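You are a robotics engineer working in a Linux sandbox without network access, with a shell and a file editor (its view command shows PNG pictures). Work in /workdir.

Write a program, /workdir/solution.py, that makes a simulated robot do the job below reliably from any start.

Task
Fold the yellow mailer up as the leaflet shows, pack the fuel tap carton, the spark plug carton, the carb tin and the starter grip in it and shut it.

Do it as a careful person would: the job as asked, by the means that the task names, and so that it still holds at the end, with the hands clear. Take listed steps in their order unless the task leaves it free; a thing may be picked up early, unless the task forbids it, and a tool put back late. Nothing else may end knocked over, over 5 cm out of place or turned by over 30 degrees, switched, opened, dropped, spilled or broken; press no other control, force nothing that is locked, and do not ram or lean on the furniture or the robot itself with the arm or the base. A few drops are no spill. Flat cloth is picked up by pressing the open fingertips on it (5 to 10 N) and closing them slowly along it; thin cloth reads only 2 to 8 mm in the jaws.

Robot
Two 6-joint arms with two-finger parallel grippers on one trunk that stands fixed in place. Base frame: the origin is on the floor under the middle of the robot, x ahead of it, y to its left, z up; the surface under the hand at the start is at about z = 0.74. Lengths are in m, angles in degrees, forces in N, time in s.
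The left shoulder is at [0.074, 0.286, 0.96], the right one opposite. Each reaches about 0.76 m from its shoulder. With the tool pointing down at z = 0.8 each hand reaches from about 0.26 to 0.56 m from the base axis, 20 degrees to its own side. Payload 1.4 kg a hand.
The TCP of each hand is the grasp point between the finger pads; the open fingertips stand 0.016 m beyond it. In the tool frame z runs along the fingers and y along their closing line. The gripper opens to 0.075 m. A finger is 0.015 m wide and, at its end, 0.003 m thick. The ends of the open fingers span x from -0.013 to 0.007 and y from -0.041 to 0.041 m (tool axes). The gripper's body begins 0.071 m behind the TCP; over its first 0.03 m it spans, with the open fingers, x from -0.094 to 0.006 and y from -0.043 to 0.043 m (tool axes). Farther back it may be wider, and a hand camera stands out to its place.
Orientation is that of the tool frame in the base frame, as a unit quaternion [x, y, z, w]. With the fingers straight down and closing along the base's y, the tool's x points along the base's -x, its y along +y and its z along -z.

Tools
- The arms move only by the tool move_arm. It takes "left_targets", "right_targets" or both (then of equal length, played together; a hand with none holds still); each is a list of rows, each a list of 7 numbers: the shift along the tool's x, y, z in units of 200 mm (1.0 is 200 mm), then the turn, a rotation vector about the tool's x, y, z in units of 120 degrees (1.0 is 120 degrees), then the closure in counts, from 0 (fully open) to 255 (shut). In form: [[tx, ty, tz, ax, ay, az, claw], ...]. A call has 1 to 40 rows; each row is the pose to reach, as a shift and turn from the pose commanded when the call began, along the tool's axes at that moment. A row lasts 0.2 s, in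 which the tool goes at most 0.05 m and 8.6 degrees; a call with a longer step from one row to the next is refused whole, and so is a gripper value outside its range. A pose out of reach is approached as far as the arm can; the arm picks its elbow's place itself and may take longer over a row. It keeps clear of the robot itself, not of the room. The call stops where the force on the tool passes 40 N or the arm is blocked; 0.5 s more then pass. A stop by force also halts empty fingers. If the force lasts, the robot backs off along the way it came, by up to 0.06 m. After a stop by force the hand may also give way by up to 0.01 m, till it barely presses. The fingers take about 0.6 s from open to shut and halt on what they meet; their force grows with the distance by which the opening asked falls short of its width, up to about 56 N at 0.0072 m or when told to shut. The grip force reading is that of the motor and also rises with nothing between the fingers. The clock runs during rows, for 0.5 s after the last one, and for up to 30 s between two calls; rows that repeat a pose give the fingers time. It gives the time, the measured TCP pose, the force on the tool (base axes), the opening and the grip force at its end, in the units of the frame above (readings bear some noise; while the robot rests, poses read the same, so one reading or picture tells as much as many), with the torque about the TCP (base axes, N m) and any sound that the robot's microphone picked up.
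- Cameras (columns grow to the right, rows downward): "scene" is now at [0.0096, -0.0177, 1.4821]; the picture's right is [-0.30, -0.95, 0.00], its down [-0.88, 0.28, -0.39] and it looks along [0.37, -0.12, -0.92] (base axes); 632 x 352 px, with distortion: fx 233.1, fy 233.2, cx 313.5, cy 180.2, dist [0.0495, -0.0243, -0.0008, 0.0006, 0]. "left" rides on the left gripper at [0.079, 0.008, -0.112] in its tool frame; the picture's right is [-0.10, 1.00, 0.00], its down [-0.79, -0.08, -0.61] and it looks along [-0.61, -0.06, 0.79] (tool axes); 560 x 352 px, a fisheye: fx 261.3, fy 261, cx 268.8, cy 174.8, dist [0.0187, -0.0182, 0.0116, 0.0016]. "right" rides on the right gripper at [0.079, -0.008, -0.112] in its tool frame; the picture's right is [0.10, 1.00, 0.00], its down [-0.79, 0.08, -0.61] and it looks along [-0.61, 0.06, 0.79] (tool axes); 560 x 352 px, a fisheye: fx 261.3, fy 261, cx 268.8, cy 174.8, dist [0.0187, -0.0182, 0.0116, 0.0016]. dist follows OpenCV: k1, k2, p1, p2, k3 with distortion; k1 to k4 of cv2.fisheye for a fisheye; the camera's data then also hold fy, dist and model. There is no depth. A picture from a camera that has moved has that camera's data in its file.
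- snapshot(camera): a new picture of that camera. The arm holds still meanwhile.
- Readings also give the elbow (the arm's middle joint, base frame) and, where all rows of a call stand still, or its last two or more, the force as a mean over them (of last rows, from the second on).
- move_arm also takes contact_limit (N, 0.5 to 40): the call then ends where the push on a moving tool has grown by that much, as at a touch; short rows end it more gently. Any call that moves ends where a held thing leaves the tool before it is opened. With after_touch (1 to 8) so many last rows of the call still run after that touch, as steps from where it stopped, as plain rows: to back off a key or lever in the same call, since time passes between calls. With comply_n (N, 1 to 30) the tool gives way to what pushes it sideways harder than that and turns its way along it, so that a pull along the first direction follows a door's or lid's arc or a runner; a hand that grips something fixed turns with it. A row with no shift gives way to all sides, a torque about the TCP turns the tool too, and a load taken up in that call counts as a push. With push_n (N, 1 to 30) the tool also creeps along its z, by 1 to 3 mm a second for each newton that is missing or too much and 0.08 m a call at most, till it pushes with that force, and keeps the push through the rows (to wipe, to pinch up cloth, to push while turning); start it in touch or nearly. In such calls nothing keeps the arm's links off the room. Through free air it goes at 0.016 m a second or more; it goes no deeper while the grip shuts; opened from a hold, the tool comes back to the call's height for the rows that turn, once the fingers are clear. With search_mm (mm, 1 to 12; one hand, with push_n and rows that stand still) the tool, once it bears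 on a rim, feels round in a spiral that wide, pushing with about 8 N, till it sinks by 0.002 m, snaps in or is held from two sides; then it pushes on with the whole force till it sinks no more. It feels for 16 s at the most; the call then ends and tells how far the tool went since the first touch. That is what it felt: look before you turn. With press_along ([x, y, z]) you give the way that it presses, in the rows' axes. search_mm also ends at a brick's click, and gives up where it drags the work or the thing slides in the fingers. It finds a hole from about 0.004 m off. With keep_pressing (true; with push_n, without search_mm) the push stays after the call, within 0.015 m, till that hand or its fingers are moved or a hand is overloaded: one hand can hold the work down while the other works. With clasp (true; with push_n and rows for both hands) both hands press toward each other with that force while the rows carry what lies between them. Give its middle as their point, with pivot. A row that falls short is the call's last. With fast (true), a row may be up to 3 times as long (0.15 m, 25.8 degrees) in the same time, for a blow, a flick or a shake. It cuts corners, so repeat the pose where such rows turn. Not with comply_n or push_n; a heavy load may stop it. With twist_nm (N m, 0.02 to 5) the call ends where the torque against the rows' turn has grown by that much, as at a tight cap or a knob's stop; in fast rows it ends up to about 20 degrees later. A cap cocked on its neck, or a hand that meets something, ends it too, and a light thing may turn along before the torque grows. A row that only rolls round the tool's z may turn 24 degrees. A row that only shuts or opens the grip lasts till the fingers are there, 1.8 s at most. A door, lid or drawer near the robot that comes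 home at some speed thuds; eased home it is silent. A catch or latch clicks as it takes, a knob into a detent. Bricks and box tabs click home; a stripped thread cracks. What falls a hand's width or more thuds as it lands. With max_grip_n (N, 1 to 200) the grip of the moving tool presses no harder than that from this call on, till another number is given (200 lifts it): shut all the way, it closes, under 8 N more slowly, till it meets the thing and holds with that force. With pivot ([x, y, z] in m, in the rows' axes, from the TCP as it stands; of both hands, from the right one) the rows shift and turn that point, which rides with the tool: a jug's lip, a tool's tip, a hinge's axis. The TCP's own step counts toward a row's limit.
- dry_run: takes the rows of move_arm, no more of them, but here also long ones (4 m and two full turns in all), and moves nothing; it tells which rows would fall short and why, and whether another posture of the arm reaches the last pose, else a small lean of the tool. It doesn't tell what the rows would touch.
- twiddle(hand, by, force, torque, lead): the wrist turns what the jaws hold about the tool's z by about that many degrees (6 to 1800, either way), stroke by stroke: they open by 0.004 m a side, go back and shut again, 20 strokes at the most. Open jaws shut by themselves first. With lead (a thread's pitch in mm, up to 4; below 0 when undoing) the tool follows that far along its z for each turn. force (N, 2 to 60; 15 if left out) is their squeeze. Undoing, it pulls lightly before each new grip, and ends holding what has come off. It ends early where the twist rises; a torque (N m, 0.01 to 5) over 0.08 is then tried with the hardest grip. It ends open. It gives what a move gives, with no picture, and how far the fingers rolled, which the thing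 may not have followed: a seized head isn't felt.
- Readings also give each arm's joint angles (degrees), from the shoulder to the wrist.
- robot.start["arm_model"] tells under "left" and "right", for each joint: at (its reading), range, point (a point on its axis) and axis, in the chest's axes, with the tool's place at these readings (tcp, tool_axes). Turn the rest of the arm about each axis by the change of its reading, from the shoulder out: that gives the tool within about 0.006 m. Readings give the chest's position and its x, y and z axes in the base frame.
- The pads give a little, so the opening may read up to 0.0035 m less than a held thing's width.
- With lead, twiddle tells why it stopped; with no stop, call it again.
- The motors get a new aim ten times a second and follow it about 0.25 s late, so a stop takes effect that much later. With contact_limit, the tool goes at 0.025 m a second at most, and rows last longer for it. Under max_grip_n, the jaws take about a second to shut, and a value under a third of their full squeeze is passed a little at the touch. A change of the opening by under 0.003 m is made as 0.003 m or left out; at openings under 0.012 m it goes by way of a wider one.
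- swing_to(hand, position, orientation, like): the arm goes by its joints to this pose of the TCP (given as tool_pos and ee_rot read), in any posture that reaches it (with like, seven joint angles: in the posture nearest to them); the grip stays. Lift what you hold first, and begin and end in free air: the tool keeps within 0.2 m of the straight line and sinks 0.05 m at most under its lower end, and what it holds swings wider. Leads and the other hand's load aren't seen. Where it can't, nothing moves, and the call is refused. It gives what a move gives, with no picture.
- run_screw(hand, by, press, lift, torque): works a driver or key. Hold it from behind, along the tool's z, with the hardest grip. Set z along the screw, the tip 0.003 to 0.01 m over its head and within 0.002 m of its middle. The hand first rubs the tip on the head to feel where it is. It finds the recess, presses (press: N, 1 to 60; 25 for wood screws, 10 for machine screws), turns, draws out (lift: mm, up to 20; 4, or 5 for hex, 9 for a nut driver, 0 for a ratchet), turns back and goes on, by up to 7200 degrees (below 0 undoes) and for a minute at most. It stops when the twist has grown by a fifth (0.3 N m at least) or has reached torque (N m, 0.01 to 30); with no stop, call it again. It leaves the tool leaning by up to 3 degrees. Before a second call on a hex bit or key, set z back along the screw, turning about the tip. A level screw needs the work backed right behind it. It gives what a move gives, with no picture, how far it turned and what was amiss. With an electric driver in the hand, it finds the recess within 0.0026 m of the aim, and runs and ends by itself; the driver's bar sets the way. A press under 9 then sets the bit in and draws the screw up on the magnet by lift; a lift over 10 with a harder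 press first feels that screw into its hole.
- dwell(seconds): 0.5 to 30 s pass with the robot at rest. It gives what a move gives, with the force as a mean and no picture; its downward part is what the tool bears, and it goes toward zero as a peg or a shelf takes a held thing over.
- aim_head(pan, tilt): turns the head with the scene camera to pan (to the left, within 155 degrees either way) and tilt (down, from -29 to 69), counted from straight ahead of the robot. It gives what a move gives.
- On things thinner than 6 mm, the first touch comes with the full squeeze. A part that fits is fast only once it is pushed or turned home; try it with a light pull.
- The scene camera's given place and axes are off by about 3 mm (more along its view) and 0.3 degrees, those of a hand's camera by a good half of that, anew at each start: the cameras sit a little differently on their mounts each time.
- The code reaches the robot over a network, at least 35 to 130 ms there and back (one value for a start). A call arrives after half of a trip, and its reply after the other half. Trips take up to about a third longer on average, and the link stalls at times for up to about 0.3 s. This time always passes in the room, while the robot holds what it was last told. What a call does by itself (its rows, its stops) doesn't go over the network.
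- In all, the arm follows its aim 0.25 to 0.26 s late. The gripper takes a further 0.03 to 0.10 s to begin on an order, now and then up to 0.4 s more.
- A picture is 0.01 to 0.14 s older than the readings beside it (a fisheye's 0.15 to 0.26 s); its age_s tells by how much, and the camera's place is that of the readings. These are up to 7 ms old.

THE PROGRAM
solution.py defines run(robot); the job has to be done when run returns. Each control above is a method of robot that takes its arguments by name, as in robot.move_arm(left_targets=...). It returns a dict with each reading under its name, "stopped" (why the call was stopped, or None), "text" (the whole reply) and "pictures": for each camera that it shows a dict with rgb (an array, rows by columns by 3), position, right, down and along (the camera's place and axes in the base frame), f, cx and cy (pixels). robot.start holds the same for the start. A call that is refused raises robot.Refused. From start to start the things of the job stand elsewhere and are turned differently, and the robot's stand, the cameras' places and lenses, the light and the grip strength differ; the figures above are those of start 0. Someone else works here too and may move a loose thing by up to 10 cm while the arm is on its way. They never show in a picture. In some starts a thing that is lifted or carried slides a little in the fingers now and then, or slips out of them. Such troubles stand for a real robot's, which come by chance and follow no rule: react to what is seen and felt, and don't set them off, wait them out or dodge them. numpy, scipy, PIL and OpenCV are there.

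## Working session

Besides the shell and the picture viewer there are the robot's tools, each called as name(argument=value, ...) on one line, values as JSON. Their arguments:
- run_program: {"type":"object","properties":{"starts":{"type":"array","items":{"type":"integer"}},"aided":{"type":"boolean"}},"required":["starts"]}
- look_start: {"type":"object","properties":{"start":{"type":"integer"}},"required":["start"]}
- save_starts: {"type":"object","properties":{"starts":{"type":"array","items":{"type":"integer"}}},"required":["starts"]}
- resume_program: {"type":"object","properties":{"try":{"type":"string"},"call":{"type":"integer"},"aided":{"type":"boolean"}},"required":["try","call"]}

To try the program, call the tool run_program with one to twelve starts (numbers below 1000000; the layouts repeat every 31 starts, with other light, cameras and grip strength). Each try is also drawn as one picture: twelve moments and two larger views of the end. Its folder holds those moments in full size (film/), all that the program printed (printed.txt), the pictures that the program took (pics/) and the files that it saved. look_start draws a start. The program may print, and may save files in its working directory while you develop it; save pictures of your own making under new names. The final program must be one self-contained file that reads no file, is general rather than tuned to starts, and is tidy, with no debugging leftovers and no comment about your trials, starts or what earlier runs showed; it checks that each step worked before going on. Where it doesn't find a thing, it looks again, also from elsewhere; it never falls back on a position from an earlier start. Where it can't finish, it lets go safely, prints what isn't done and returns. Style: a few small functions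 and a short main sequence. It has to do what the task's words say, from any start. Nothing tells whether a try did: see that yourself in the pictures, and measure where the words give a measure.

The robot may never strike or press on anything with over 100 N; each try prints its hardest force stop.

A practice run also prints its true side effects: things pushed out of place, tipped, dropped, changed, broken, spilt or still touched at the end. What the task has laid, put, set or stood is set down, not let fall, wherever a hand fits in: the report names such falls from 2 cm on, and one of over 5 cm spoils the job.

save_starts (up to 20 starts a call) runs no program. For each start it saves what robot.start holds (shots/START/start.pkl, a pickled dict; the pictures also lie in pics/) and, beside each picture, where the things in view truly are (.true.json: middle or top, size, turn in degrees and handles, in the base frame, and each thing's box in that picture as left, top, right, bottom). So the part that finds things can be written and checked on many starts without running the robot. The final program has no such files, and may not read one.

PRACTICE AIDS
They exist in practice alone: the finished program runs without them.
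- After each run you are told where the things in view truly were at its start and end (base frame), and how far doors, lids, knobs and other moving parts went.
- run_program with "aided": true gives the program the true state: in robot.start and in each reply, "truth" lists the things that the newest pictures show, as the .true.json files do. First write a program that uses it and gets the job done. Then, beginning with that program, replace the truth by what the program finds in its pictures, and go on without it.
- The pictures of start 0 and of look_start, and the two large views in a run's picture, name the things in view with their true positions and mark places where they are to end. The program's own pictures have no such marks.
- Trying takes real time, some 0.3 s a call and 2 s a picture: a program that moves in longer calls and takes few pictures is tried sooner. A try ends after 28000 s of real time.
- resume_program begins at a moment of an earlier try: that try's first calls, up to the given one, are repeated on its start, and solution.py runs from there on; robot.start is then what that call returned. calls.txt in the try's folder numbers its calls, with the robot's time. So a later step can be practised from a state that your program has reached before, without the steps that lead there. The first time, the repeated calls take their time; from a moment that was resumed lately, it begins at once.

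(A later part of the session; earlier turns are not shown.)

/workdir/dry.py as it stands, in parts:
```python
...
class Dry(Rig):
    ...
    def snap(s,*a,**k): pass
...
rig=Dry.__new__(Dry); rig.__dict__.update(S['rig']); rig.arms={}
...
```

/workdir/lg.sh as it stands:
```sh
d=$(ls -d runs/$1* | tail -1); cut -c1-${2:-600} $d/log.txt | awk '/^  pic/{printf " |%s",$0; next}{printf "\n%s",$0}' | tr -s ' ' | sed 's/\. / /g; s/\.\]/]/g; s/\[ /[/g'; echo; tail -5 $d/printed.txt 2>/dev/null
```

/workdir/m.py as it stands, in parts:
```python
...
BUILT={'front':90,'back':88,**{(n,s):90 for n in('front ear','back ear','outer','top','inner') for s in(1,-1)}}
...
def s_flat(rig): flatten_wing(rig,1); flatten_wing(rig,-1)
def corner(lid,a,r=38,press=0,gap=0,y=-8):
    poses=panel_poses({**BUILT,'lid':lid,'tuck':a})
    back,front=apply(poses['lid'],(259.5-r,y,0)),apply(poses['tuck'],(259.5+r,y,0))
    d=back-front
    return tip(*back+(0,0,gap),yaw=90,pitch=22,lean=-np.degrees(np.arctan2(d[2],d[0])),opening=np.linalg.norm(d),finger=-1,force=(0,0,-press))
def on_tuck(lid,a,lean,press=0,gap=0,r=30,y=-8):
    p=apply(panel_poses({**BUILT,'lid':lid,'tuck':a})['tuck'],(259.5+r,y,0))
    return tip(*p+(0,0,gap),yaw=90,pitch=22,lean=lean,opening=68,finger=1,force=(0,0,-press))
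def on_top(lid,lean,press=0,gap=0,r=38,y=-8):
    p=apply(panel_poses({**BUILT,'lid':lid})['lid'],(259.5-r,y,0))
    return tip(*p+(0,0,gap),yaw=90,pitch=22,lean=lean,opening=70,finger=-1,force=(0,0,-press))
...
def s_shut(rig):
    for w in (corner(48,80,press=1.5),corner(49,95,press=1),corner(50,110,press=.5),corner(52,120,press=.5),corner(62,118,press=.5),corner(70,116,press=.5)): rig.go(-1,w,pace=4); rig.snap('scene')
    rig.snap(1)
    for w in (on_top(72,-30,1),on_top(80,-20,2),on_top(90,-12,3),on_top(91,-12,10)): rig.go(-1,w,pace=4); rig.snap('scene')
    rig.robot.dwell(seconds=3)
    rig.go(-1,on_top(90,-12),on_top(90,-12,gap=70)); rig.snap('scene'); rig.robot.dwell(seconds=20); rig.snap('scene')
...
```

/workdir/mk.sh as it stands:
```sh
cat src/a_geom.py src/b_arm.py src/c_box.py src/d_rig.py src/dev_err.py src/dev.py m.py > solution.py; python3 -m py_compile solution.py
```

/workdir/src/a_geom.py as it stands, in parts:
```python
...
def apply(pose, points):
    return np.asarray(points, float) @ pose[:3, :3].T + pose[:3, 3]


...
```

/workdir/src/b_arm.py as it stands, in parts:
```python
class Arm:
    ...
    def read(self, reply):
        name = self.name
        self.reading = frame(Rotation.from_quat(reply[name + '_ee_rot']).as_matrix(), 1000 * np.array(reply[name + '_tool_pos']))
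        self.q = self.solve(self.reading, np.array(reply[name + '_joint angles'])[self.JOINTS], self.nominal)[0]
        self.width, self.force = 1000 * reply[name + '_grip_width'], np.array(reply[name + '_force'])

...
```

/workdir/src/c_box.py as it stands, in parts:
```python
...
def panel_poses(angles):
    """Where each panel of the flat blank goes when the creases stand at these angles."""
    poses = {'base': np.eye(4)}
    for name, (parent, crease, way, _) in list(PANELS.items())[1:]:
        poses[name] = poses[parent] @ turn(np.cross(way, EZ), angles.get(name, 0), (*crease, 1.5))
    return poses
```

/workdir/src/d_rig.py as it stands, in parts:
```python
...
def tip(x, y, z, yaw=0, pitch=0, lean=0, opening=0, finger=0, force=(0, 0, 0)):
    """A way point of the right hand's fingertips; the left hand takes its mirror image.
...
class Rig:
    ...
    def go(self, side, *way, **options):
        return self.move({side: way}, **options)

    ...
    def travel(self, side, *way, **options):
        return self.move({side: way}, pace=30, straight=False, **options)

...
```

resume_program(try="runs/052_start20", call=264, aided=true)

```text
start 20: the program ran to its end; ended at 758 s after 38 calls; force stops 0; side effects: kit mailer lid is still touched; picture: runs/056_start20/film.png
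truly, at the start (base frame, m): yellow mailer middle [0.411, -0.061, 0.741], turned -89.0 degrees; fuel tap carton middle [0.423, -0.414, 0.751], turned -45.0 degrees; yellow mailer inside top [0.415, -0.061, 0.743], turned -89.0 degrees; spark plug carton middle [0.306, 0.289, 0.751], turned 96.0 degrees; carb tin middle [0.548, -0.286, 0.749], turned -132.0 degrees; starter grip middle [0.581, 0.199, 0.749], turned 118.0 degrees; yellow mailer left front ear middle [0.312, 0.072, 0.741], turned to -0.0 degrees (shut 90.0, open 0.0); yellow mailer front wall middle [0.313, -0.063, 0.741], turned to 0.0 degrees (shut 90.0, open 0.0); yellow mailer left outer wall middle [0.409, 0.079, 0.741], turned to 0.0 degrees (shut 90.0, open 0.0); yellow mailer left wall top middle [0.408, 0.114, 0.741], turned to 0.0 degrees (shut 90.0, open 0.0); yellow mailer left inner wall middle [0.408, 0.148, 0.741], turned to 0.0 degrees (shut 90.0, open 0.0); yellow mailer right front ear middle [0.316, -0.198, 0.741], turned to -0.0 degrees (shut 90.0, open 0.0); yellow mailer right outer wall middle [0.413, -0.201, 0.741], turned to 0.0 degrees (shut 90.0, open 0.0); yellow mailer right wall top middle [0.414, -0.236, 0.741], turned to 0.0 degrees (shut 90.0, open 0.0); yellow mailer left back ear middle [0.506, 0.075, 0.741], turned to 0.0 degrees (shut 90.0, open 0.0); yellow mailer right inner wall middle [0.414, -0.27, 0.741], turned to 0.0 degrees (shut 90.0, open 0.0)
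truly, at the end (base frame, m): yellow mailer middle [0.429, 0.008, 0.741], turned -89.0 degrees; fuel tap carton middle [0.423, -0.414, 0.751], turned -45.0 degrees; spark plug carton middle [0.306, 0.289, 0.751], turned 96.0 degrees; carb tin middle [0.548, -0.286, 0.749], turned -132.0 degrees; starter grip middle [0.583, 0.172, 0.749], turned 119.0 degrees; yellow mailer tuck flap middle [0.355, 0.007, 0.866], turned to 43.1 degrees (shut 90.0, open 0.0); yellow mailer lid middle [0.438, 0.008, 0.838], turned to 57.8 degrees (shut 90.0, open 0.0); yellow mailer front wall middle [0.362, 0.008, 0.773], turned to 90.6 degrees (shut 90.0, open 0.0); yellow mailer right lid wing middle [0.426, -0.086, 0.819], turned to 97.0 degrees (shut 90.0, open 0.0); yellow mailer right wall top middle [0.43, -0.097, 0.805], turned to 80.1 degrees (shut 90.0, open 0.0); yellow mailer left lid wing middle [0.424, 0.106, 0.819], turned to 89.0 degrees (shut 90.0, open 0.0); yellow mailer right front ear middle [0.393, -0.097, 0.771], turned to 89.6 degrees (shut 90.0, open 0.0); yellow mailer right inner wall middle [0.43, -0.093, 0.775], turned to 99.1 degrees (shut 90.0, open 0.0); yellow mailer left wall top middle [0.427, 0.113, 0.805], turned to 80.3 degrees (shut 90.0, open 0.0); yellow mailer right outer wall middle [0.43, -0.1, 0.773], turned to 89.6 degrees (shut 90.0, open 0.0); yellow mailer left outer wall middle [0.427, 0.117, 0.773], turned to 89.6 degrees (shut 90.0, open 0.0)
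truly, parts that move: yellow mailer left front ear turns from 90 (shut) to 0 (open) degrees: -0 at the start, -0 to -0 on the way, -0 at the end; yellow mailer front wall turns from 90 (shut) to 0 (open) degrees: 0 at the start, 0 to 91 on the way, 90.6 at the end; yellow mailer left outer wall turns from 90 (shut) to 0 (open) degrees: 0 at the start, 0 to 90.3 on the way, 89.6 at the end; yellow mailer left wall top turns from 90 (shut) to 0 (open) degrees: 0 at the start, 0 to 80.5 on the way, 80.3 at the end; yellow mailer left inner wall turns from 90 (shut) to 0 (open) degrees: 0 at the start, 0 to 99.9 on the way, 99 at the end; yellow mailer right front ear turns from 90 (shut) to 0 (open) degrees: -0 at the start, -0 to 89.6 on the way, 89.6 at the end; yellow mailer right outer wall turns from 90 (shut) to 0 (open) degrees: 0 at the start, 0 to 90.3 on the way, 89.6 at the end; yellow mailer right wall top turns from 90 (shut) to 0 (open) degrees: 0 at the start, 0 to 80.1 on the way, 80.1 at the end
```

```bash
cd /workdir && sh lg.sh 056
```

```text
266 R [103 -8 235] e [-3.8 4.4 -2 ] F [0.4 0 -0.6] w 67.6
267 R [55 -8 222] e [1.1 5.4 -1 ] F [3.2 2.1 2.9] w 67.6 | pic0 tuck=60 lid=6 back=91
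269 R [18 -8 198] e [2.9 4.1 3.4] F [0.8 -0.2 1.9] w 67.6 | pic1 box[-3 -1 1 0 1] tuck=62 lid=20
271 R [-9 -8 168] e [-1.7 4 0.4] F [2.4 1.3 2.3] w 67.6 | pic2 box[-3 -1 2 0 1] lid=36
273 R [-26 -8 140] e [-5.7 3.6 -0.5] F [-3 -2.9 1.9] w 67.6 | pic3 box[-3 -1 1 0 0] lid=44 Lw=88
== stage 22 s_lower done at call 275
276 R [-26 -8 132] e [-11.9 3.1 -2.7] F [-0.7 -0.5 1.1] w 59.9 | pic4 box[-2 -1 0 0 0] tuck=67 lid=51
278 R [-24 -8 126] e [-11.3 -0.1 -3 ] F [0.4 1.3 2.8] w 52.8 | pic5 box[7 -1 0 1 0] tuck=70 lid=55
280 R [-21 -8 122] e [-9.2 2.3 -2.1] F [1.3 1.8 1.3] w 46.0 | pic6 box[18 0 0 1 0] lid=58
282 R [-20 -8 118] e [-8.5 3.4 -2.6] F [-1 -1.1 1.6] w 40.7 | pic7 box[26 1 0 1 0] tuck=68 lid=62
284 R [-28 -8 102] e [-6.4 2.8 -1.3] F [-0.5 0.7 1.4] w 40.5 | pic8 box[27 1 0 1 0] tuck=66 lid=69
286 R [-33 -8 88] e [-5.9 3.1 1.9] F [-0.4 0.5 1.2] w 43.5 | pic9 box[28 1 0 1 0] lid=73 Lw=89 | pic10 box[28 1 0 1 0]
289 R [-48 -8 80] e [-1.9 2.8 2 ] F [0.5 0.4 1 ] w 70.5 | pic11 box[28 1 1 1 0] tuck=54
291 R [-54 -8 73] e [-2.4 1.8 1.4] F [-0.5 -0.4 -0.1] w 70.5 | pic12 box[28 1 2 1 2] lid=80
293 R [-57 -8 62] e [-2.6 1 2.8] F [-1.8 -1.4 5.1] w 70.5 | pic13 box[25 0 0 1 0] tuck=48 lid=86
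295 R [-57 -8 60] e [-4 0.6 2.1] F [-1.9 0.1 11 ] w 70.5 | pic14 box[25 0 0 1 0] tuck=42 front=91
298 R [-57 -8 132] e [-4.3 0.1 -4.2] F [-0.2 0.6 -0.5] w 70.5 | pic15 box[20 -1 0 1 0] lid=58 | pic16 box[20 -1 0 1 0]
== stage 23 s_shut done at call 302
```

```bash
cd /workdir && sed -n '/^def s_shut/,/^def s_swap/p' runs/054_start20/solution.py; cat chk.py | head -60
```

```text
def s_shut(rig):
    S=lambda x,z,f=0,y=-40:tip(x,y,z,lean=55,pitch=-3,force=(0,0,-f))
    rig.travel(1,S(80,70,y=-150)); rig.go(1,S(84,15,y=-100),S(78,10),S(73,1),S(73,1,10),pace=6)
    T=lambda lid,a,f=0,d=3:on_tuck(lid,a,36,(f,0,-1.5*(f>0)),d,48,yaw=35,pitch=45)
    rig.go(-1,raised(T(30,54),0,-60,30),T(30,54,d=15),T(30,54),T(42,65,.1),T(52,80,.7),pace=6); rig.snap('scene',True)
    for w in (T(54,95,2),T(55,108,3),T(56,118,3.3),T(62,118,3.3),T(68,116,3.3)): rig.go(-1,w,pace=4); rig.snap('scene',True)
    rig.go(-1,T(68,95),raised(T(68,95),-20,0,60)); rig.snap('scene',True)
    P=lambda lid,f=0,d=3:tip(*apply(panel_poses({**BUILT,'lid':lid})['lid'],(240,-20,-d)),pitch=20,lean=15,force=(0,0,-f))
    rig.travel(-1,P(60,d=30)); rig.go(-1,P(70),P(80,2),P(91,5),P(91,12),pace=4); rig.robot.dwell(seconds=3); rig.snap('scene')
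    rig.go(-1,P(91),P(80,d=60)); rig.snap('scene'); rig.robot.dwell(seconds=20); rig.snap('scene')
def s_swap(rig): swap(rig,1)
"offline clearance checker"
import pickle,numpy as np
exec(open('src/a_geom.py').read()+open('src/b_arm.py').read()+open('src/c_box.py').read()+open('src/d_rig.py').read())
np.set_printoptions(precision=0,suppress=True,linewidth=200)
def hand(op,h0=12):
    P=[]
    for h in np.arange(h0,88,6.):
        x0=max(-94,-5-0.84*h-max(0,h-35)*0.6); t=min(23,2.5+0.29*h)
        for x in np.linspace(x0,6,int((6-x0)/7)+2):
            for y in (0,t):
                for s in (1,-1): P.append((x,s*(op/2+y),16-h))
    n=len(P)
    for z in (-71,-86,-101):
        for x in np.linspace(-94,6,12):
            for y in np.linspace(-45,45,10):
                if z==-71 or abs(y)==45 or x in(-94,6): P.append((x,y,z))
    for z in np.arange(-110,-200,-12):
        for a in np.arange(0,6.28,0.4): P.append((-44+34*np.cos(a),34*np.sin(a),z))
    m=len(P)
    for x in np.arange(10,70,10): P+= [(x,8,-108),(x,-8,-108)]
    for u in (-21,-10,0,10,21):
        for v in (-21,-10,0,10,21):
            for w in (0,-12,-24): P.append(np.array([79,0,-112])+u*np.array([0.79,0,0.61])+v*EY+w*np.array([-0.61,0,0.79]))
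    return np.array(P),np.array(['finger']*n+['body']*(m-n)+['cam']*(len(P)-m))
def pdist(P,poly):
    A=np.array(poly,float); B=np.roll(A,-1,0); E=B-A; d=P[:,None,:2]-A
    t=np.clip((d*E).sum(2)/(E*E).sum(1),0,1); de=np.linalg.norm(d-t[...,None]*E,axis=2).min(1)
    cr=((A[:,1]>P[:,1:2])!=(B[:,1]>P[:,1:2]))&(P[:,:1]<A[:,0]+(P[:,1:2]-A[:,1])*E[:,0]/(E[:,1]+1e-12))
    return np.hypot(np.where(cr.sum(1)%2,0,de),P[:,2]-1.5)-1.5
st=pickle.load(open('shots/20/start.pkl','rb')); ARM={h:Arm(st,h) for h in SIDE}
MIR=np.diag([1,-1,1,1.])
def ik(h,T):
    a=ARM[h]; q,m=a.solve(T,a.q,a.nominal); return q,m,np.abs(q[:,None]-a.range).min(1)
def check(w,angles={},other=None,box=shift(380,0,740),skip=(),show=True,h0=12,name=''):
    T,op=w.pose@shift(z=-16),w.opening; P,kind=hand(op,h0); P=apply(T,P); out={}
    for n,pose in panel_poses(angles).items():
        if n in skip: continue
        d=pdist(apply(inv(pose),P),PANELS[n][3]); out[n]=(d.min(),kind[d.argmin()])
    q,m,lim=ik('right',box@T); O=ARM['right'].outline(ARM['right'].nominal(q),op)
    r=dict(miss=m,lim=lim.min(),stand=off_stand(O),table=(O[14:,2]-O[14:,3]).min()-740,xmax=(O[:,0]+O[:,3]).max())
    if other is not None:
        q2,m2,l2=ik('left',box@MIR@other[0]@MIR@shift(z=-16)); O2=ARM['left'].outline(ARM['left'].nominal(q2),other[1]); r.update(arms=apart(O,O2),miss=max(m,m2),lim=min(lim.min(),l2.min()),stand=min(r['stand'],off_stand(O2)))
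    if show: print(name,' '.join(f'{k}={v:.0f}' for k,v in r.items()),'j%d'%lim.argmin(),'|',' '.join(f"{n if isinstance(n,str) else n[0]+'LR'[n[1]<0]}:{d:.0f}{k[0]}" for n,(d,k) in sorted(out.items(),key=lambda t:t[1][0])[:4] if d<25))
    return r,out
def best(fn,angles,other=None,box=shift(385,0,740),skip=(),n=3,name='',**grid):
    import itertools
    R=[]
    for v in itertools.product(*grid.values()):
        kw=dict(zip(grid,v)); r,out=check(fn(**kw),angles,other,box,skip,show=False)
        sc={**{k:d[0] for k,d in out.items()},'arms':r.get('arms',99)-15,'stand':r['stand']-15,'table':r['table'],'lim':r['lim']*2-10 if r['miss']<1 else -99}
        k=min(sc,key=sc.get); R.append((round(sc[k]),v,k))
    print(name,list(grid),*[f'{s}:{v}{k}' for s,v,k in sorted(R,key=lambda t:-t[0])[:n]])
```

```bash
cd /workdir && python3 - <<'E'
s=open('m.py').read()
s=s.replace("gap=0,y=-8)","gap=0,y=30)").replace("r=30,y=-8)","r=30,y=30)").replace("r=38,y=-8)","r=38,y=30)")
a=s.index('def s_shut'); b=s.index('def s_swap')
new='''def s_shut(rig):
    S=lambda x,z,f=0,y=-40:tip(x,y,z,lean=55,pitch=-3,force=(0,0,-f))
    rig.travel(1,S(80,70,y=-150)); rig.go(1,S(84,15,y=-100),S(78,10),S(71,1),S(71,1,10),pace=6); rig.snap('scene',True)
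    def C(lid,a,fx=0,fz=0): return corner(lid,a)._replace(force=np.array([fx,0,-fz]))
    for w in (C(50,80,1,1),C(52,95,2,1),C(54,110,2,.5),C(56,120,1.5,0),C(62,118,1,0),C(70,116,.5,0)): rig.go(-1,w,pace=4); rig.snap('scene')
    rig.snap(1)
    for w in (on_top(72,-30,1),on_top(80,-20,2),on_top(90,-12,3),on_top(91,-12,10)): rig.go(-1,w,pace=4); rig.snap('scene')
    rig.robot.dwell(seconds=3)
    rig.go(-1,on_top(90,-12),on_top(90,-12,gap=70)); rig.snap('scene'); rig.robot.dwell(seconds=20); rig.snap('scene')
'''
s=s[:a]+new+s[b:]
s=s.replace("y=30)","y=38)").replace("yaw=90,pitch=22,lean=-np","yaw=90,pitch=28,lean=-np").replace("yaw=90,pitch=22,lean=lean","yaw=90,pitch=28,lean=lean")
open('m.py','w').write(s)
E
sh mk.sh; python3 dry.py 052 22
```

```text
== s_lower
R[103.  38. 253.] 14  
R[103.  38. 235.] 3   R:tuck=2f@2
R[ 55.  38. 222.] 10   R:tuck=-1f@0
R[ 18.  38. 198.] 9   R:tuck=-1f@6
R[ -9.  38. 168.] 9   R:tuck=-1f@4
R[-26.  38. 140.] 7   R:tuck=-1f@6
== s_shut
L[  80. -150.   70.] 10  
L[ 71. -40.   1.] 33   L:back=-1f@26 L:lid=-1b@26 L:base=-1f@26 L:Lw=-1b@26 L:Lo=1f@26 L:LBe=1f@26 L:Lt=4b@26 L:Li=5b@26
R[-29.  38. 128.] 4   R:tuck=-1f@0
R[-27.  38. 121.] 3  
R[-25.  38. 116.] 3  
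R[-23.  38. 111.] 2  
R[-28.  38. 102.] 3  
R[-33.  38.  88.] 4  
R[-48.  38.  80.] 5   R:front=3f@2
R[-54.  38.  73.] 3  
R[-57.  38.  62.] 3  
R[-57.  38.  60.] 7  
R[-57.  38. 132.] 14  
```

```bash
cd /workdir && sed -i 's/tip(x,y,z,lean=55,pitch=-3,force/tip(x,y,z,yaw=6,lean=55,pitch=0,force/; s/S(71,1),S(71,1,10)/S(74,1),S(74,1,10)/' m.py && sh mk.sh; python3 dry.py 052 22 | sed -n 8,12p
```

```text
== s_shut
L[  80. -150.   70.] 11  
L[ 74. -40.   1.] 33   L:back=0f@26 L:lid=0b@26 L:Lw=0b@26 L:base=1f@26 L:Lt=8b@26 L:Li=10b@26
R[-29.  38. 128.] 4   R:tuck=-1f@0
R[-27.  38. 121.] 3  
```

resume_program(try="runs/052_start20", call=264, aided=true)

```text
start 20: the program ran to its end; ended at 769 s after 41 calls; force stops 0; side effects: kit mailer lid is still touched; picture: runs/057_start20/film.png
truly, at the start (base frame, m): yellow mailer middle [0.411, -0.061, 0.741], turned -89.0 degrees; fuel tap carton middle [0.423, -0.414, 0.751], turned -45.0 degrees; yellow mailer inside top [0.415, -0.061, 0.743], turned -89.0 degrees; spark plug carton middle [0.306, 0.289, 0.751], turned 96.0 degrees; carb tin middle [0.548, -0.286, 0.749], turned -132.0 degrees; starter grip middle [0.581, 0.199, 0.749], turned 118.0 degrees; yellow mailer left front ear middle [0.312, 0.072, 0.741], turned to -0.0 degrees (shut 90.0, open 0.0); yellow mailer front wall middle [0.313, -0.063, 0.741], turned to 0.0 degrees (shut 90.0, open 0.0); yellow mailer left outer wall middle [0.409, 0.079, 0.741], turned to 0.0 degrees (shut 90.0, open 0.0); yellow mailer left wall top middle [0.408, 0.114, 0.741], turned to 0.0 degrees (shut 90.0, open 0.0); yellow mailer left inner wall middle [0.408, 0.148, 0.741], turned to 0.0 degrees (shut 90.0, open 0.0); yellow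 mailer right front ear middle [0.316, -0.198, 0.741], turned to -0.0 degrees (shut 90.0, open 0.0); yellow mailer right outer wall middle [0.413, -0.201, 0.741], turned to 0.0 degrees (shut 90.0, open 0.0); yellow mailer right wall top middle [0.414, -0.236, 0.741], turned to 0.0 degrees (shut 90.0, open 0.0); yellow mailer left back ear middle [0.506, 0.075, 0.741], turned to 0.0 degrees (shut 90.0, open 0.0); yellow mailer right inner wall middle [0.414, -0.27, 0.741], turned to 0.0 degrees (shut 90.0, open 0.0)
truly, at the end (base frame, m): yellow mailer middle [0.411, 0.009, 0.741], turned -90.0 degrees; spark plug carton middle [0.306, 0.289, 0.751], turned 96.0 degrees; starter grip middle [0.585, 0.156, 0.749], turned 119.0 degrees; yellow mailer tuck flap middle [0.341, 0.01, 0.869], turned to 47.4 degrees (shut 90.0, open 0.0); yellow mailer back wall middle [0.477, 0.009, 0.773], turned to 91.0 degrees (shut 90.0, open 0.0); yellow mailer left inner wall middle [0.412, 0.111, 0.775], turned to 99.0 degrees (shut 90.0, open 0.0); yellow mailer left outer wall middle [0.412, 0.118, 0.773], turned to 89.6 degrees (shut 90.0, open 0.0); yellow mailer lid middle [0.422, 0.009, 0.84], turned to 55.4 degrees (shut 90.0, open 0.0); yellow mailer left wall top middle [0.412, 0.114, 0.805], turned to 80.3 degrees (shut 90.0, open 0.0); yellow mailer left lid wing middle [0.409, 0.107, 0.822], turned to 89.0 degrees (shut 90.0, open 0.0); yellow mailer front wall middle [0.345, 0.01, 0.773], turned to 90.6 degrees (shut 90.0, open 0.0); yellow mailer right wall top middle [0.41, -0.096, 0.805], turned to 80.1 degrees (shut 90.0, open 0.0)
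truly, parts that move: yellow mailer left front ear turns from 90 (shut) to 0 (open) degrees: -0 at the start, -0 to -0 on the way, -0 at the end; yellow mailer front wall turns from 90 (shut) to 0 (open) degrees: 0 at the start, 0 to 90.9 on the way, 90.6 at the end; yellow mailer left outer wall turns from 90 (shut) to 0 (open) degrees: 0 at the start, 0 to 89.7 on the way, 89.6 at the end; yellow mailer left wall top turns from 90 (shut) to 0 (open) degrees: 0 at the start, 0 to 80.3 on the way, 80.3 at the end; yellow mailer left inner wall turns from 90 (shut) to 0 (open) degrees: 0 at the start, 0 to 99 on the way, 99 at the end; yellow mailer right front ear turns from 90 (shut) to 0 (open) degrees: -0 at the start, -0 to -0 on the way, -0 at the end; yellow mailer right outer wall turns from 90 (shut) to 0 (open) degrees: 0 at the start, 0 to 89.7 on the way, 89.6 at the end; yellow mailer right wall top turns from 90 (shut) to 0 (open) degrees: 0 at the start, 0 to 80.1 on the way, 80.1 at the end
```

```bash
cd /workdir && sh lg.sh 057
```

```text
266 R [103 38 235] e [-4.1 4.9 -1.4] F [1 0.5 -0.7] w 67.6
267 R [55 38 222] e [-1.2 4.3 -1.7] F [-1.6 -1.9 0.1] w 67.6 | pic0 tuck=60 lid=8 back=91
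269 R [18 38 198] e [1.8 4 3.9] F [1.1 0.4 1.9] w 67.6 | pic1 box[-1 0 2 0 1] tuck=63 lid=20
271 R [-9 38 168] e [-1.8 3.3 1.3] F [1 0.1 1.9] w 67.6 | pic2 box[-1 0 2 0 1] lid=36
273 R [-26 38 140] e [-5.9 2.5 0.1] F [-1.5 -2.5 2.6] w 67.6 | pic3 lid=44 Lw=88
== stage 22 s_lower done at call 275
277 L [74 -40 1] e [1.8 -2.9 -3.4] F [2.3 1.2 11 ] w 0.0 | pic4 
279 R [-29 38 128] e [-6.3 1.5 -0.7] F [-0.1 0 1.4] w 59.3 | pic5 box[3 -1 0 0 0] tuck=69 lid=51
281 R [-27 38 121] e [-7.5 0.4 -0.9] F [-1.4 1.3 3.2] w 53.6 | pic6 box[3 0 0 0 0] tuck=77 lid=55
283 R [-25 38 116] e [-12.9 0.9 -2.5] F [-2.8 -0.4 2.9] w 46.0 | pic7 box[3 0 0 0 0] tuck=86 lid=60
285 R [-23 38 111] e [-16.3 1.9 -3.9] F [-2.5 -0.2 2 ] w 39.7 | pic8 box[3 0 1 -1 0] tuck=90 lid=64
287 R [-28 38 102] e [-15.4 2.1 -3.9] F [-2.9 -0.4 1.3] w 42.9 | pic9 box[3 0 0 -1 0] tuck=87 lid=69
289 R [-33 38 88] e [-16.5 2.1 -4.6] F [-3.1 0.6 2.5] w 42.9 | pic10 box[3 0 1 -1 0] lid=77 Lw=89 | pic11 box[3 0 0 -1 0]
292 R [-48 38 80] e [-9 2.9 -1.3] F [-0.6 0 0.3] w 70.1 | pic12 box[3 0 0 -1 0]
294 R [-54 38 73] e [-8.3 2 -0.8] F [-0.6 -0.8 1.9] w 70.1 | pic13 box[3 0 0 -1 0] tuck=54 lid=80
296 R [-57 38 62] e [-7.2 2.2 3.4] F [-2.5 -0.7 5 ] w 69.9 | pic14 box[3 0 0 -1 0] tuck=49 lid=86
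298 R [-57 38 60] e [-8.8 1.8 2.1] F [-1.8 -0.3 11.4] w 70.1 | pic15 box[3 0 0 -1 0] tuck=43 front=91
301 R [-57 38 132] e [-6.9 0.7 -4.5] F [-0.4 1.1 -0.8] w 70.1 | pic16 box[3 0 0 0 0] tuck=47 lid=58 | pic17 box[3 0 0 0 0] lid=56
== stage 23 s_shut done at call 305
```

```bash
cd /workdir && python3 - <<'E'
s=open('m.py').read()
a=s.index('    def C(lid,a,fx'); b=s.index('    rig.snap(1)\n    for w in (on_top(72')
new='''    def C(lid,a,fx=0,fz=0,off=0,r=38):
        poses=panel_poses({**BUILT,'lid':lid,'tuck':a})
        back,front=apply(poses['lid'],(259.5-38,38,-off)),apply(poses['tuck'],(259.5+r,38,0)); d=back-front
        return tip(*front,yaw=90,pitch=28,lean=-np.degrees(np.arctan2(d[2],d[0])),opening=min(74,np.linalg.norm(d)),finger=1,force=(fx,0,-fz))
    for w in (C(48,80,1.5,1,12),C(50,95,3,1,14),C(52,110,4,.5,12),C(54,118,4,0,4),C(60,120,3.5,0,0),C(68,118,3,0,0)): rig.go(-1,w,pace=4); rig.snap('scene')
'''
open('m.py','w').write(s[:a]+new+s[b:])
E
sh mk.sh; python3 dry.py 057 23 | head -9
```

```text
== s_shut
L[  80. -150.   70.] 11  
L[ 74. -40.   1.] 33   L:back=0f@26 L:base=1f@26 L:Lt=8b@26 L:Li=10b@26
R[-22.  38. 136.] 5   R:tuck=-1f@2
R[-21.  38. 130.] 3   R:tuck=-1f@2
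R[-19.  38. 123.] 3   R:tuck=-1f@2
R[-21.  38. 116.] 2   R:lid=-1f@1 R:tuck=-1f@1
R[-26.  38. 105.] 4   R:tuck=-1f@0 R:lid=-1f@0 R:Rw=15c@3
R[-32.  38.  91.] 4   R:tuck=-1f@0 R:lid=-1f@0 R:Rw=15c@0
```

resume_program(try="runs/057_start20", call=275, aided=true)

```text
start 20: the program ran to its end; ended at 772 s after 32 calls; force stops 0; side effects: kit mailer lid is still touched; kit mailer flap is still touched; picture: runs/058_start20/film.png
truly, at the start (base frame, m): yellow mailer middle [0.411, -0.061, 0.741], turned -89.0 degrees; fuel tap carton middle [0.423, -0.414, 0.751], turned -45.0 degrees; yellow mailer inside top [0.415, -0.061, 0.743], turned -89.0 degrees; spark plug carton middle [0.306, 0.289, 0.751], turned 96.0 degrees; carb tin middle [0.548, -0.286, 0.749], turned -132.0 degrees; starter grip middle [0.581, 0.199, 0.749], turned 118.0 degrees; yellow mailer left front ear middle [0.312, 0.072, 0.741], turned to -0.0 degrees (shut 90.0, open 0.0); yellow mailer front wall middle [0.313, -0.063, 0.741], turned to 0.0 degrees (shut 90.0, open 0.0); yellow mailer left outer wall middle [0.409, 0.079, 0.741], turned to 0.0 degrees (shut 90.0, open 0.0); yellow mailer left wall top middle [0.408, 0.114, 0.741], turned to 0.0 degrees (shut 90.0, open 0.0); yellow mailer left inner wall middle [0.408, 0.148, 0.741], turned to 0.0 degrees (shut 90.0, open 0.0); yellow mailer right front ear middle [0.316, -0.198, 0.741], turned to -0.0 degrees (shut 90.0, open 0.0); yellow mailer right outer wall middle [0.413, -0.201, 0.741], turned to 0.0 degrees (shut 90.0, open 0.0); yellow mailer right wall top middle [0.414, -0.236, 0.741], turned to 0.0 degrees (shut 90.0, open 0.0); yellow mailer left back ear middle [0.506, 0.075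, 0.741], turned to 0.0 degrees (shut 90.0, open 0.0); yellow mailer right inner wall middle [0.414, -0.27, 0.741], turned to 0.0 degrees (shut 90.0, open 0.0)
truly, at the end (base frame, m): yellow mailer middle [0.366, 0.008, 0.741], turned -93.0 degrees; yellow mailer inside top [0.37, 0.008, 0.743], turned -93.0 degrees; spark plug carton middle [0.306, 0.289, 0.751], turned 96.0 degrees; starter grip middle [0.583, 0.15, 0.749], turned 119.0 degrees; yellow mailer tuck flap middle [0.339, 0.009, 0.914], turned to 66.6 degrees (shut 90.0, open 0.0); yellow mailer lid middle [0.399, 0.006, 0.861], turned to 28.8 degrees (shut 90.0, open 0.0); yellow mailer left lid wing middle [0.383, 0.105, 0.85], turned to 88.1 degrees (shut 90.0, open 0.0); yellow mailer left wall top middle [0.372, 0.113, 0.805], turned to 80.3 degrees (shut 90.0, open 0.0); yellow mailer left inner wall middle [0.372, 0.109, 0.775], turned to 98.9 degrees (shut 90.0, open 0.0); yellow mailer left outer wall middle [0.372, 0.116, 0.773], turned to 89.6 degrees (shut 90.0, open 0.0); yellow mailer front wall middle [0.3, 0.011, 0.773], turned to 89.7 degrees (shut 90.0, open 0.0); yellow mailer right wall top middle [0.36, -0.097, 0.805], turned to 80.4 degrees (shut 90.0, open 0.0); yellow mailer right inner wall middle [0.36, -0.094, 0.775], turned to 98.9 degrees (shut 90.0, open 0.0)
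truly, parts that move: yellow mailer left front ear turns from 90 (shut) to 0 (open) degrees: -0 at the start, -0 to -0 on the way, -0 at the end; yellow mailer front wall turns from 90 (shut) to 0 (open) degrees: 0 at the start, 0 to 89.7 on the way, 89.7 at the end; yellow mailer left outer wall turns from 90 (shut) to 0 (open) degrees: 0 at the start, 0 to 89.7 on the way, 89.6 at the end; yellow mailer left wall top turns from 90 (shut) to 0 (open) degrees: 0 at the start, 0 to 80.3 on the way, 80.3 at the end; yellow mailer left inner wall turns from 90 (shut) to 0 (open) degrees: 0 at the start, 0 to 99 on the way, 98.9 at the end; yellow mailer right front ear turns from 90 (shut) to 0 (open) degrees: -0 at the start, -0 to -0 on the way, -0 at the end; yellow mailer right outer wall turns from 90 (shut) to 0 (open) degrees: 0 at the start, 0 to 89.6 on the way, 89.6 at the end; yellow mailer right wall top turns from 90 (shut) to 0 (open) degrees: 0 at the start, 0 to 80.4 on the way, 80.4 at the end
```

```bash
cd /workdir && sh lg.sh 058
```

```text
277 L [74 -40 1] e [2.9 -6.2 -3.7] F [0.1 -0.1 10.4] w 0.0 | pic0 
279 R [-22 38 136] e [-3.5 1.9 1 ] F [0 0.9 2.6] w 67.8 | pic1 box[4 -1 0 -1 0] tuck=73 lid=47
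281 R [-21 38 130] e [-1.6 1 2.2] F [-1 1.4 2.7] w 65.0 | pic2 box[4 -1 0 -1 0] tuck=88 lid=49
283 R [-19 38 123] e [2.1 2.5 6.1] F [-2 0.1 3.1] w 56.0 | pic3 box[3 1 1 -2 0] tuck=107
285 R [-21 38 116] e [5.2 4.9 11.3] F [-2.4 0.2 2.4] w 45.6 | pic4 box[3 3 1 -2 1] tuck=115
287 R [-26 38 105] e [8.2 7.5 14.9] F [-1.3 0.3 3.1] w 39.1 | pic5 box[3 4 0 -3 0] Rw=96
289 R [-32 38 91] e [9.4 7.7 20.1] F [-0.7 -0.6 1.9] w 39.9 | pic6 box[3 4 0 -3 0] lid=53 | pic7 box[3 4 0 -3 0]
292 R [-48 38 80] e [9.6 10.9 18.8] F [0.9 -0.8 3.4] w 70.7 | pic8 box[3 4 0 -3 0] lid=54
 TEXT stopped in row 3 (right hand): the held thing left the tool; the commanded pose is now the measured one
295 R [-54 38 73] e [20.4 18.4 35.3] F [-1.6 -2 10 ] w 71.2 | pic9 box[0 9 1 -3 0] lid=47
297 R [-57 38 62] e [32.9 17.8 50.6] F [-5.7 -6.5 16.7] w 71.6 | pic10 box[0 10 6 -4 5] tuck=66 lid=48
299 R [-57 38 60] e [31 17.1 44 ] F [-6.5 -6.4 20.9] w 72.6 | pic11 box[0 10 6 -4 5] tuck=69
 TEXT stopped in row 14 (right hand): the held thing left the tool; the commanded pose is now the measured one
303 R [-57 38 132] e [5.5 5.6 4.7] F [1.1 1.6 1.4] w 69.0 | pic12 box[-42 -1 0 -3 0] tuck=67 lid=29 | pic13 box[-42 -1 0 -3 0]
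== stage 23 s_shut done at call 307
```

```bash
cd /workdir && ls runs/058_start20/pics | tr '\n' ' '; python3 - <<'E'
import cv2,glob,numpy as np
fs=sorted(glob.glob('runs/058_start20/pics/*scene.png'))
ims=[cv2.resize(cv2.imread(f)[110:260,150:390],None,fx=2.3,fy=2.3,interpolation=cv2.INTER_CUBIC) for f in fs[-10:-2:2]]
L=cv2.imread(sorted(glob.glob('runs/058_start20/pics/*left.png'))[-1])[::-1,::-1]
o=np.vstack([np.hstack(ims[:2]),np.hstack(ims[2:])]); L=cv2.resize(L,(o.shape[1]//2,345)); o=np.vstack([o,np.hstack([L,L*0])])
cv2.imwrite('v/a.png',o)
E
```

```text
334_scene.json 334_scene.png 336_scene.json 336_scene.png 338_scene.json 338_scene.png 340_scene.json 340_scene.png 342_scene.json 342_scene.png 344_scene.json 344_scene.png 346_scene.json 346_scene.png 347_left.json 347_left.png 349_scene.json 349_scene.png 352_scene.json 352_scene.png 354_scene.json 354_scene.png 356_scene.json 356_scene.png 360_scene.json 360_scene.png 362_scene.json 362_scene.png 
```

View /workdir/v/a.png

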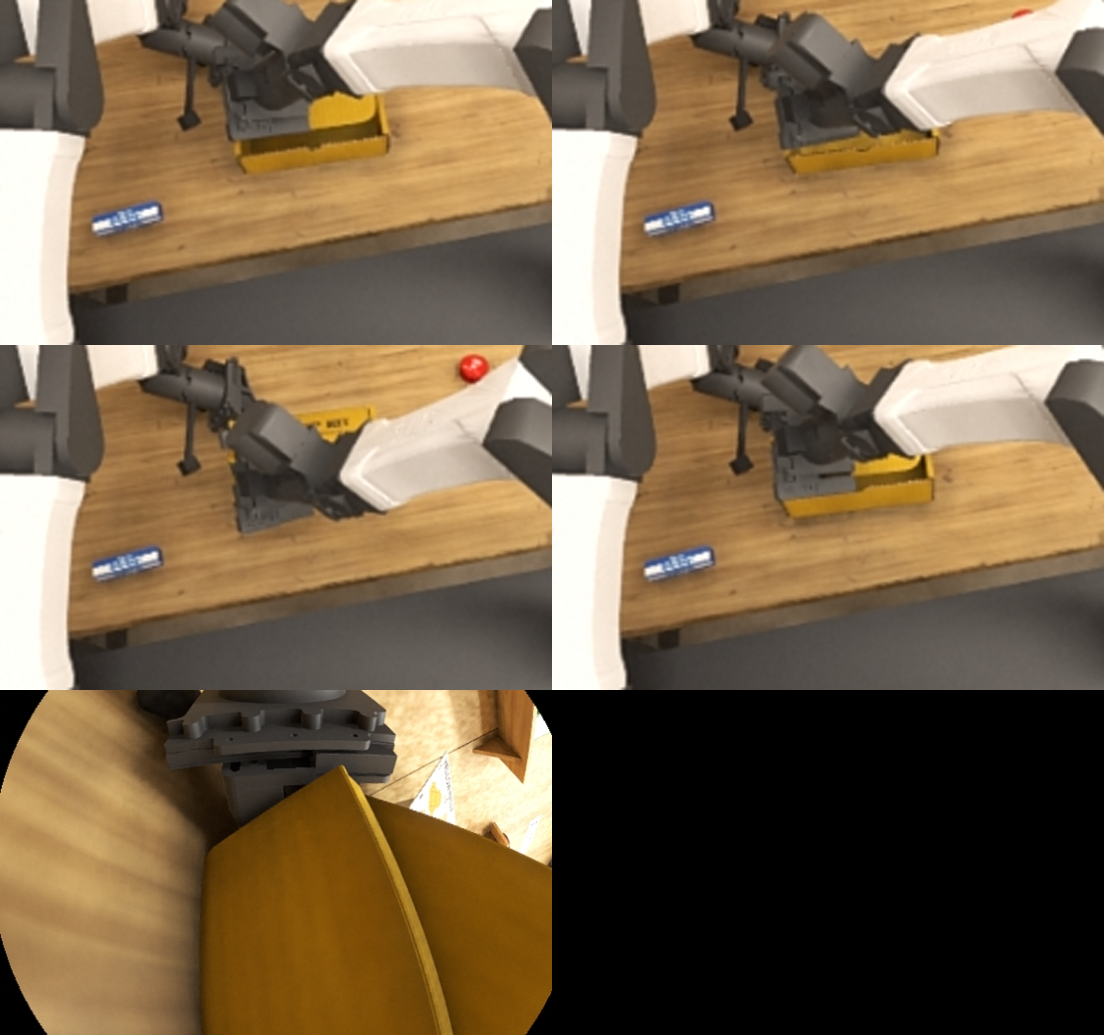

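```bash
cd /workdir && python3 - <<'E'
s=open('m.py').read()
s=s.replace("C(52,110,4,.5,12),C(54,118,4,0,4),C(60,120,3.5,0,0),C(68,118,3,0,0))","C(52,110,3.5,.8,8),C(52,120,2.5,1,0),C(54,126,1,1,0),C(62,124,0,1,0),C(70,122,0,1,0))")
open('m.py','w').write(s)
E
sh mk.sh
```

```text
(no output)
```

resume_program(try="runs/057_start20", call=275, aided=true)

```text
start 20: the program ran to its end; ended at 771 s after 33 calls; force stops 0; side effects: none; picture: runs/059_start20/film.png
truly, at the start (base frame, m): yellow mailer middle [0.411, -0.061, 0.741], turned -89.0 degrees; fuel tap carton middle [0.423, -0.414, 0.751], turned -45.0 degrees; yellow mailer inside top [0.415, -0.061, 0.743], turned -89.0 degrees; spark plug carton middle [0.306, 0.289, 0.751], turned 96.0 degrees; carb tin middle [0.548, -0.286, 0.749], turned -132.0 degrees; starter grip middle [0.581, 0.199, 0.749], turned 118.0 degrees; yellow mailer left front ear middle [0.312, 0.072, 0.741], turned to -0.0 degrees (shut 90.0, open 0.0); yellow mailer front wall middle [0.313, -0.063, 0.741], turned to 0.0 degrees (shut 90.0, open 0.0); yellow mailer left outer wall middle [0.409, 0.079, 0.741], turned to 0.0 degrees (shut 90.0, open 0.0); yellow mailer left wall top middle [0.408, 0.114, 0.741], turned to 0.0 degrees (shut 90.0, open 0.0); yellow mailer left inner wall middle [0.408, 0.148, 0.741], turned to 0.0 degrees (shut 90.0, open 0.0); yellow mailer right front ear middle [0.316, -0.198, 0.741], turned to -0.0 degrees (shut 90.0, open 0.0); yellow mailer right outer wall middle [0.413, -0.201, 0.741], turned to 0.0 degrees (shut 90.0, open 0.0); yellow mailer right wall top middle [0.414, -0.236, 0.741], turned to 0.0 degrees (shut 90.0, open 0.0); yellow mailer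 left back ear middle [0.506, 0.075, 0.741], turned to 0.0 degrees (shut 90.0, open 0.0); yellow mailer right inner wall middle [0.414, -0.27, 0.741], turned to 0.0 degrees (shut 90.0, open 0.0)
truly, at the end (base frame, m): yellow mailer middle [0.409, 0.007, 0.741], turned -91.0 degrees; spark plug carton middle [0.306, 0.289, 0.751], turned 96.0 degrees; starter grip middle [0.583, 0.163, 0.749], turned 119.0 degrees; yellow mailer back wall middle [0.474, 0.006, 0.773], turned to 91.2 degrees (shut 90.0, open 0.0); yellow mailer left lid wing middle [0.41, 0.104, 0.779], turned to 89.1 degrees (shut 90.0, open 0.0); yellow mailer left inner wall middle [0.411, 0.108, 0.775], turned to 99.0 degrees (shut 90.0, open 0.0); yellow mailer left outer wall middle [0.411, 0.116, 0.773], turned to 89.6 degrees (shut 90.0, open 0.0); yellow mailer lid middle [0.409, 0.007, 0.802], turned to 90.9 degrees (shut 90.0, open 0.0); yellow mailer left wall top middle [0.411, 0.112, 0.805], turned to 80.3 degrees (shut 90.0, open 0.0); yellow mailer front wall middle [0.342, 0.009, 0.773], turned to 89.2 degrees (shut 90.0, open 0.0); yellow mailer tuck flap middle [0.345, 0.009, 0.772], turned to 88.7 degrees (shut 90.0, open 0.0); yellow mailer right wall top middle [0.406, -0.098, 0.805], turned to 80.3 degrees (shut 90.0, open 0.0); yellow mailer right inner wall middle [0.406, -0.094, 0.775], turned to 99.0 degrees (shut 90.0, open 0.0)
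truly, parts that move: yellow mailer left front ear turns from 90 (shut) to 0 (open) degrees: -0 at the start, -0 to -0 on the way, -0 at the end; yellow mailer front wall turns from 90 (shut) to 0 (open) degrees: 0 at the start, 0 to 89.6 on the way, 89.2 at the end; yellow mailer left outer wall turns from 90 (shut) to 0 (open) degrees: 0 at the start, 0 to 89.7 on the way, 89.6 at the end; yellow mailer left wall top turns from 90 (shut) to 0 (open) degrees: 0 at the start, 0 to 80.3 on the way, 80.3 at the end; yellow mailer left inner wall turns from 90 (shut) to 0 (open) degrees: 0 at the start, 0 to 99 on the way, 99 at the end; yellow mailer right front ear turns from 90 (shut) to 0 (open) degrees: -0 at the start, -0 to -0 on the way, -0 at the end; yellow mailer right outer wall turns from 90 (shut) to 0 (open) degrees: 0 at the start, 0 to 0 on the way, 0 at the end; yellow mailer right wall top turns from 90 (shut) to 0 (open) degrees: 0 at the start, 0 to 80.3 on the way, 80.3 at the end
```

```bash
cd /workdir && sh lg.sh 059
```

```text
277 L [74 -40 1] e [2.9 -4.2 -3.5] F [3.9 -1 11.2] w 0.0 | pic0 box[-2 0 0 0 0]
279 R [-22 38 136] e [-2.8 1.8 1 ] F [0.4 0.7 1.3] w 67.8 | pic1 box[5 -1 0 -1 0] tuck=73 lid=47
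281 R [-21 38 130] e [-1.5 0.5 1.5] F [-0.9 1 2.9] w 65.0 | pic2 box[5 -1 0 -1 0] tuck=88 lid=49
283 R [-20 38 122] e [-2.3 0.4 1.5] F [-2.1 -0.6 2.9] w 53.6 | pic3 box[5 -1 0 -1 0] tuck=102 lid=51
285 R [-20 38 118] e [-3.1 1.6 4.9] F [-3.4 -3.1 1.8] w 39.5 | pic4 box[4 0 0 -1 0] tuck=111
 TEXT stopped in row 2 (right hand): the held thing left the tool; the commanded pose is now the measured one
288 R [-20 38 114] e [-3.5 3.7 4.6] F [-2.5 -0.1 4.1] w 35.9 | pic5 box[5 2 1 -2 0] tuck=115 lid=53
290 R [-26 38 102] e [-4.7 4 1.7] F [-2.9 -0.7 3.2] w 37.2 | pic6 box[5 2 0 -2 0] tuck=113 lid=62
292 R [-31 38 88] e [-4.8 4 0.5] F [-1.3 0.1 3.3] w 38.2 | pic7 box[5 2 0 -2 0] tuck=112 lid=70 | pic8 box[5 2 0 -2 0]
295 R [-48 38 80] e [4.2 1.5 3.1] F [0.3 -0.9 0.7] w 69.9 | pic9 box[5 1 0 -2 0] tuck=102 lid=68
297 R [-54 38 73] e [6.7 2.5 5.5] F [0 -1.6 3 ] w 69.9 | pic10 box[5 1 0 -2 0] tuck=101 lid=74 Lw=89
299 R [-57 38 62] e [4.5 1 0.9] F [0.2 0.3 1.7] w 69.9 | pic11 box[4 1 0 -1 0] tuck=92 lid=87
301 R [-57 38 60] e [-0.2 -3.3 -4.8] F [-2.8 -1.3 9.2] w 69.9 | pic12 box[2 -2 0 -1 0] tuck=89 lid=91
304 R [-57 38 132] e [-0.4 -1.9 -5.1] F [0 0.4 0.7] w 69.7 | pic13 box[2 -2 0 -1 0] | pic14 box[2 -2 0 -1 0]
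== stage 23 s_shut done at call 308
```

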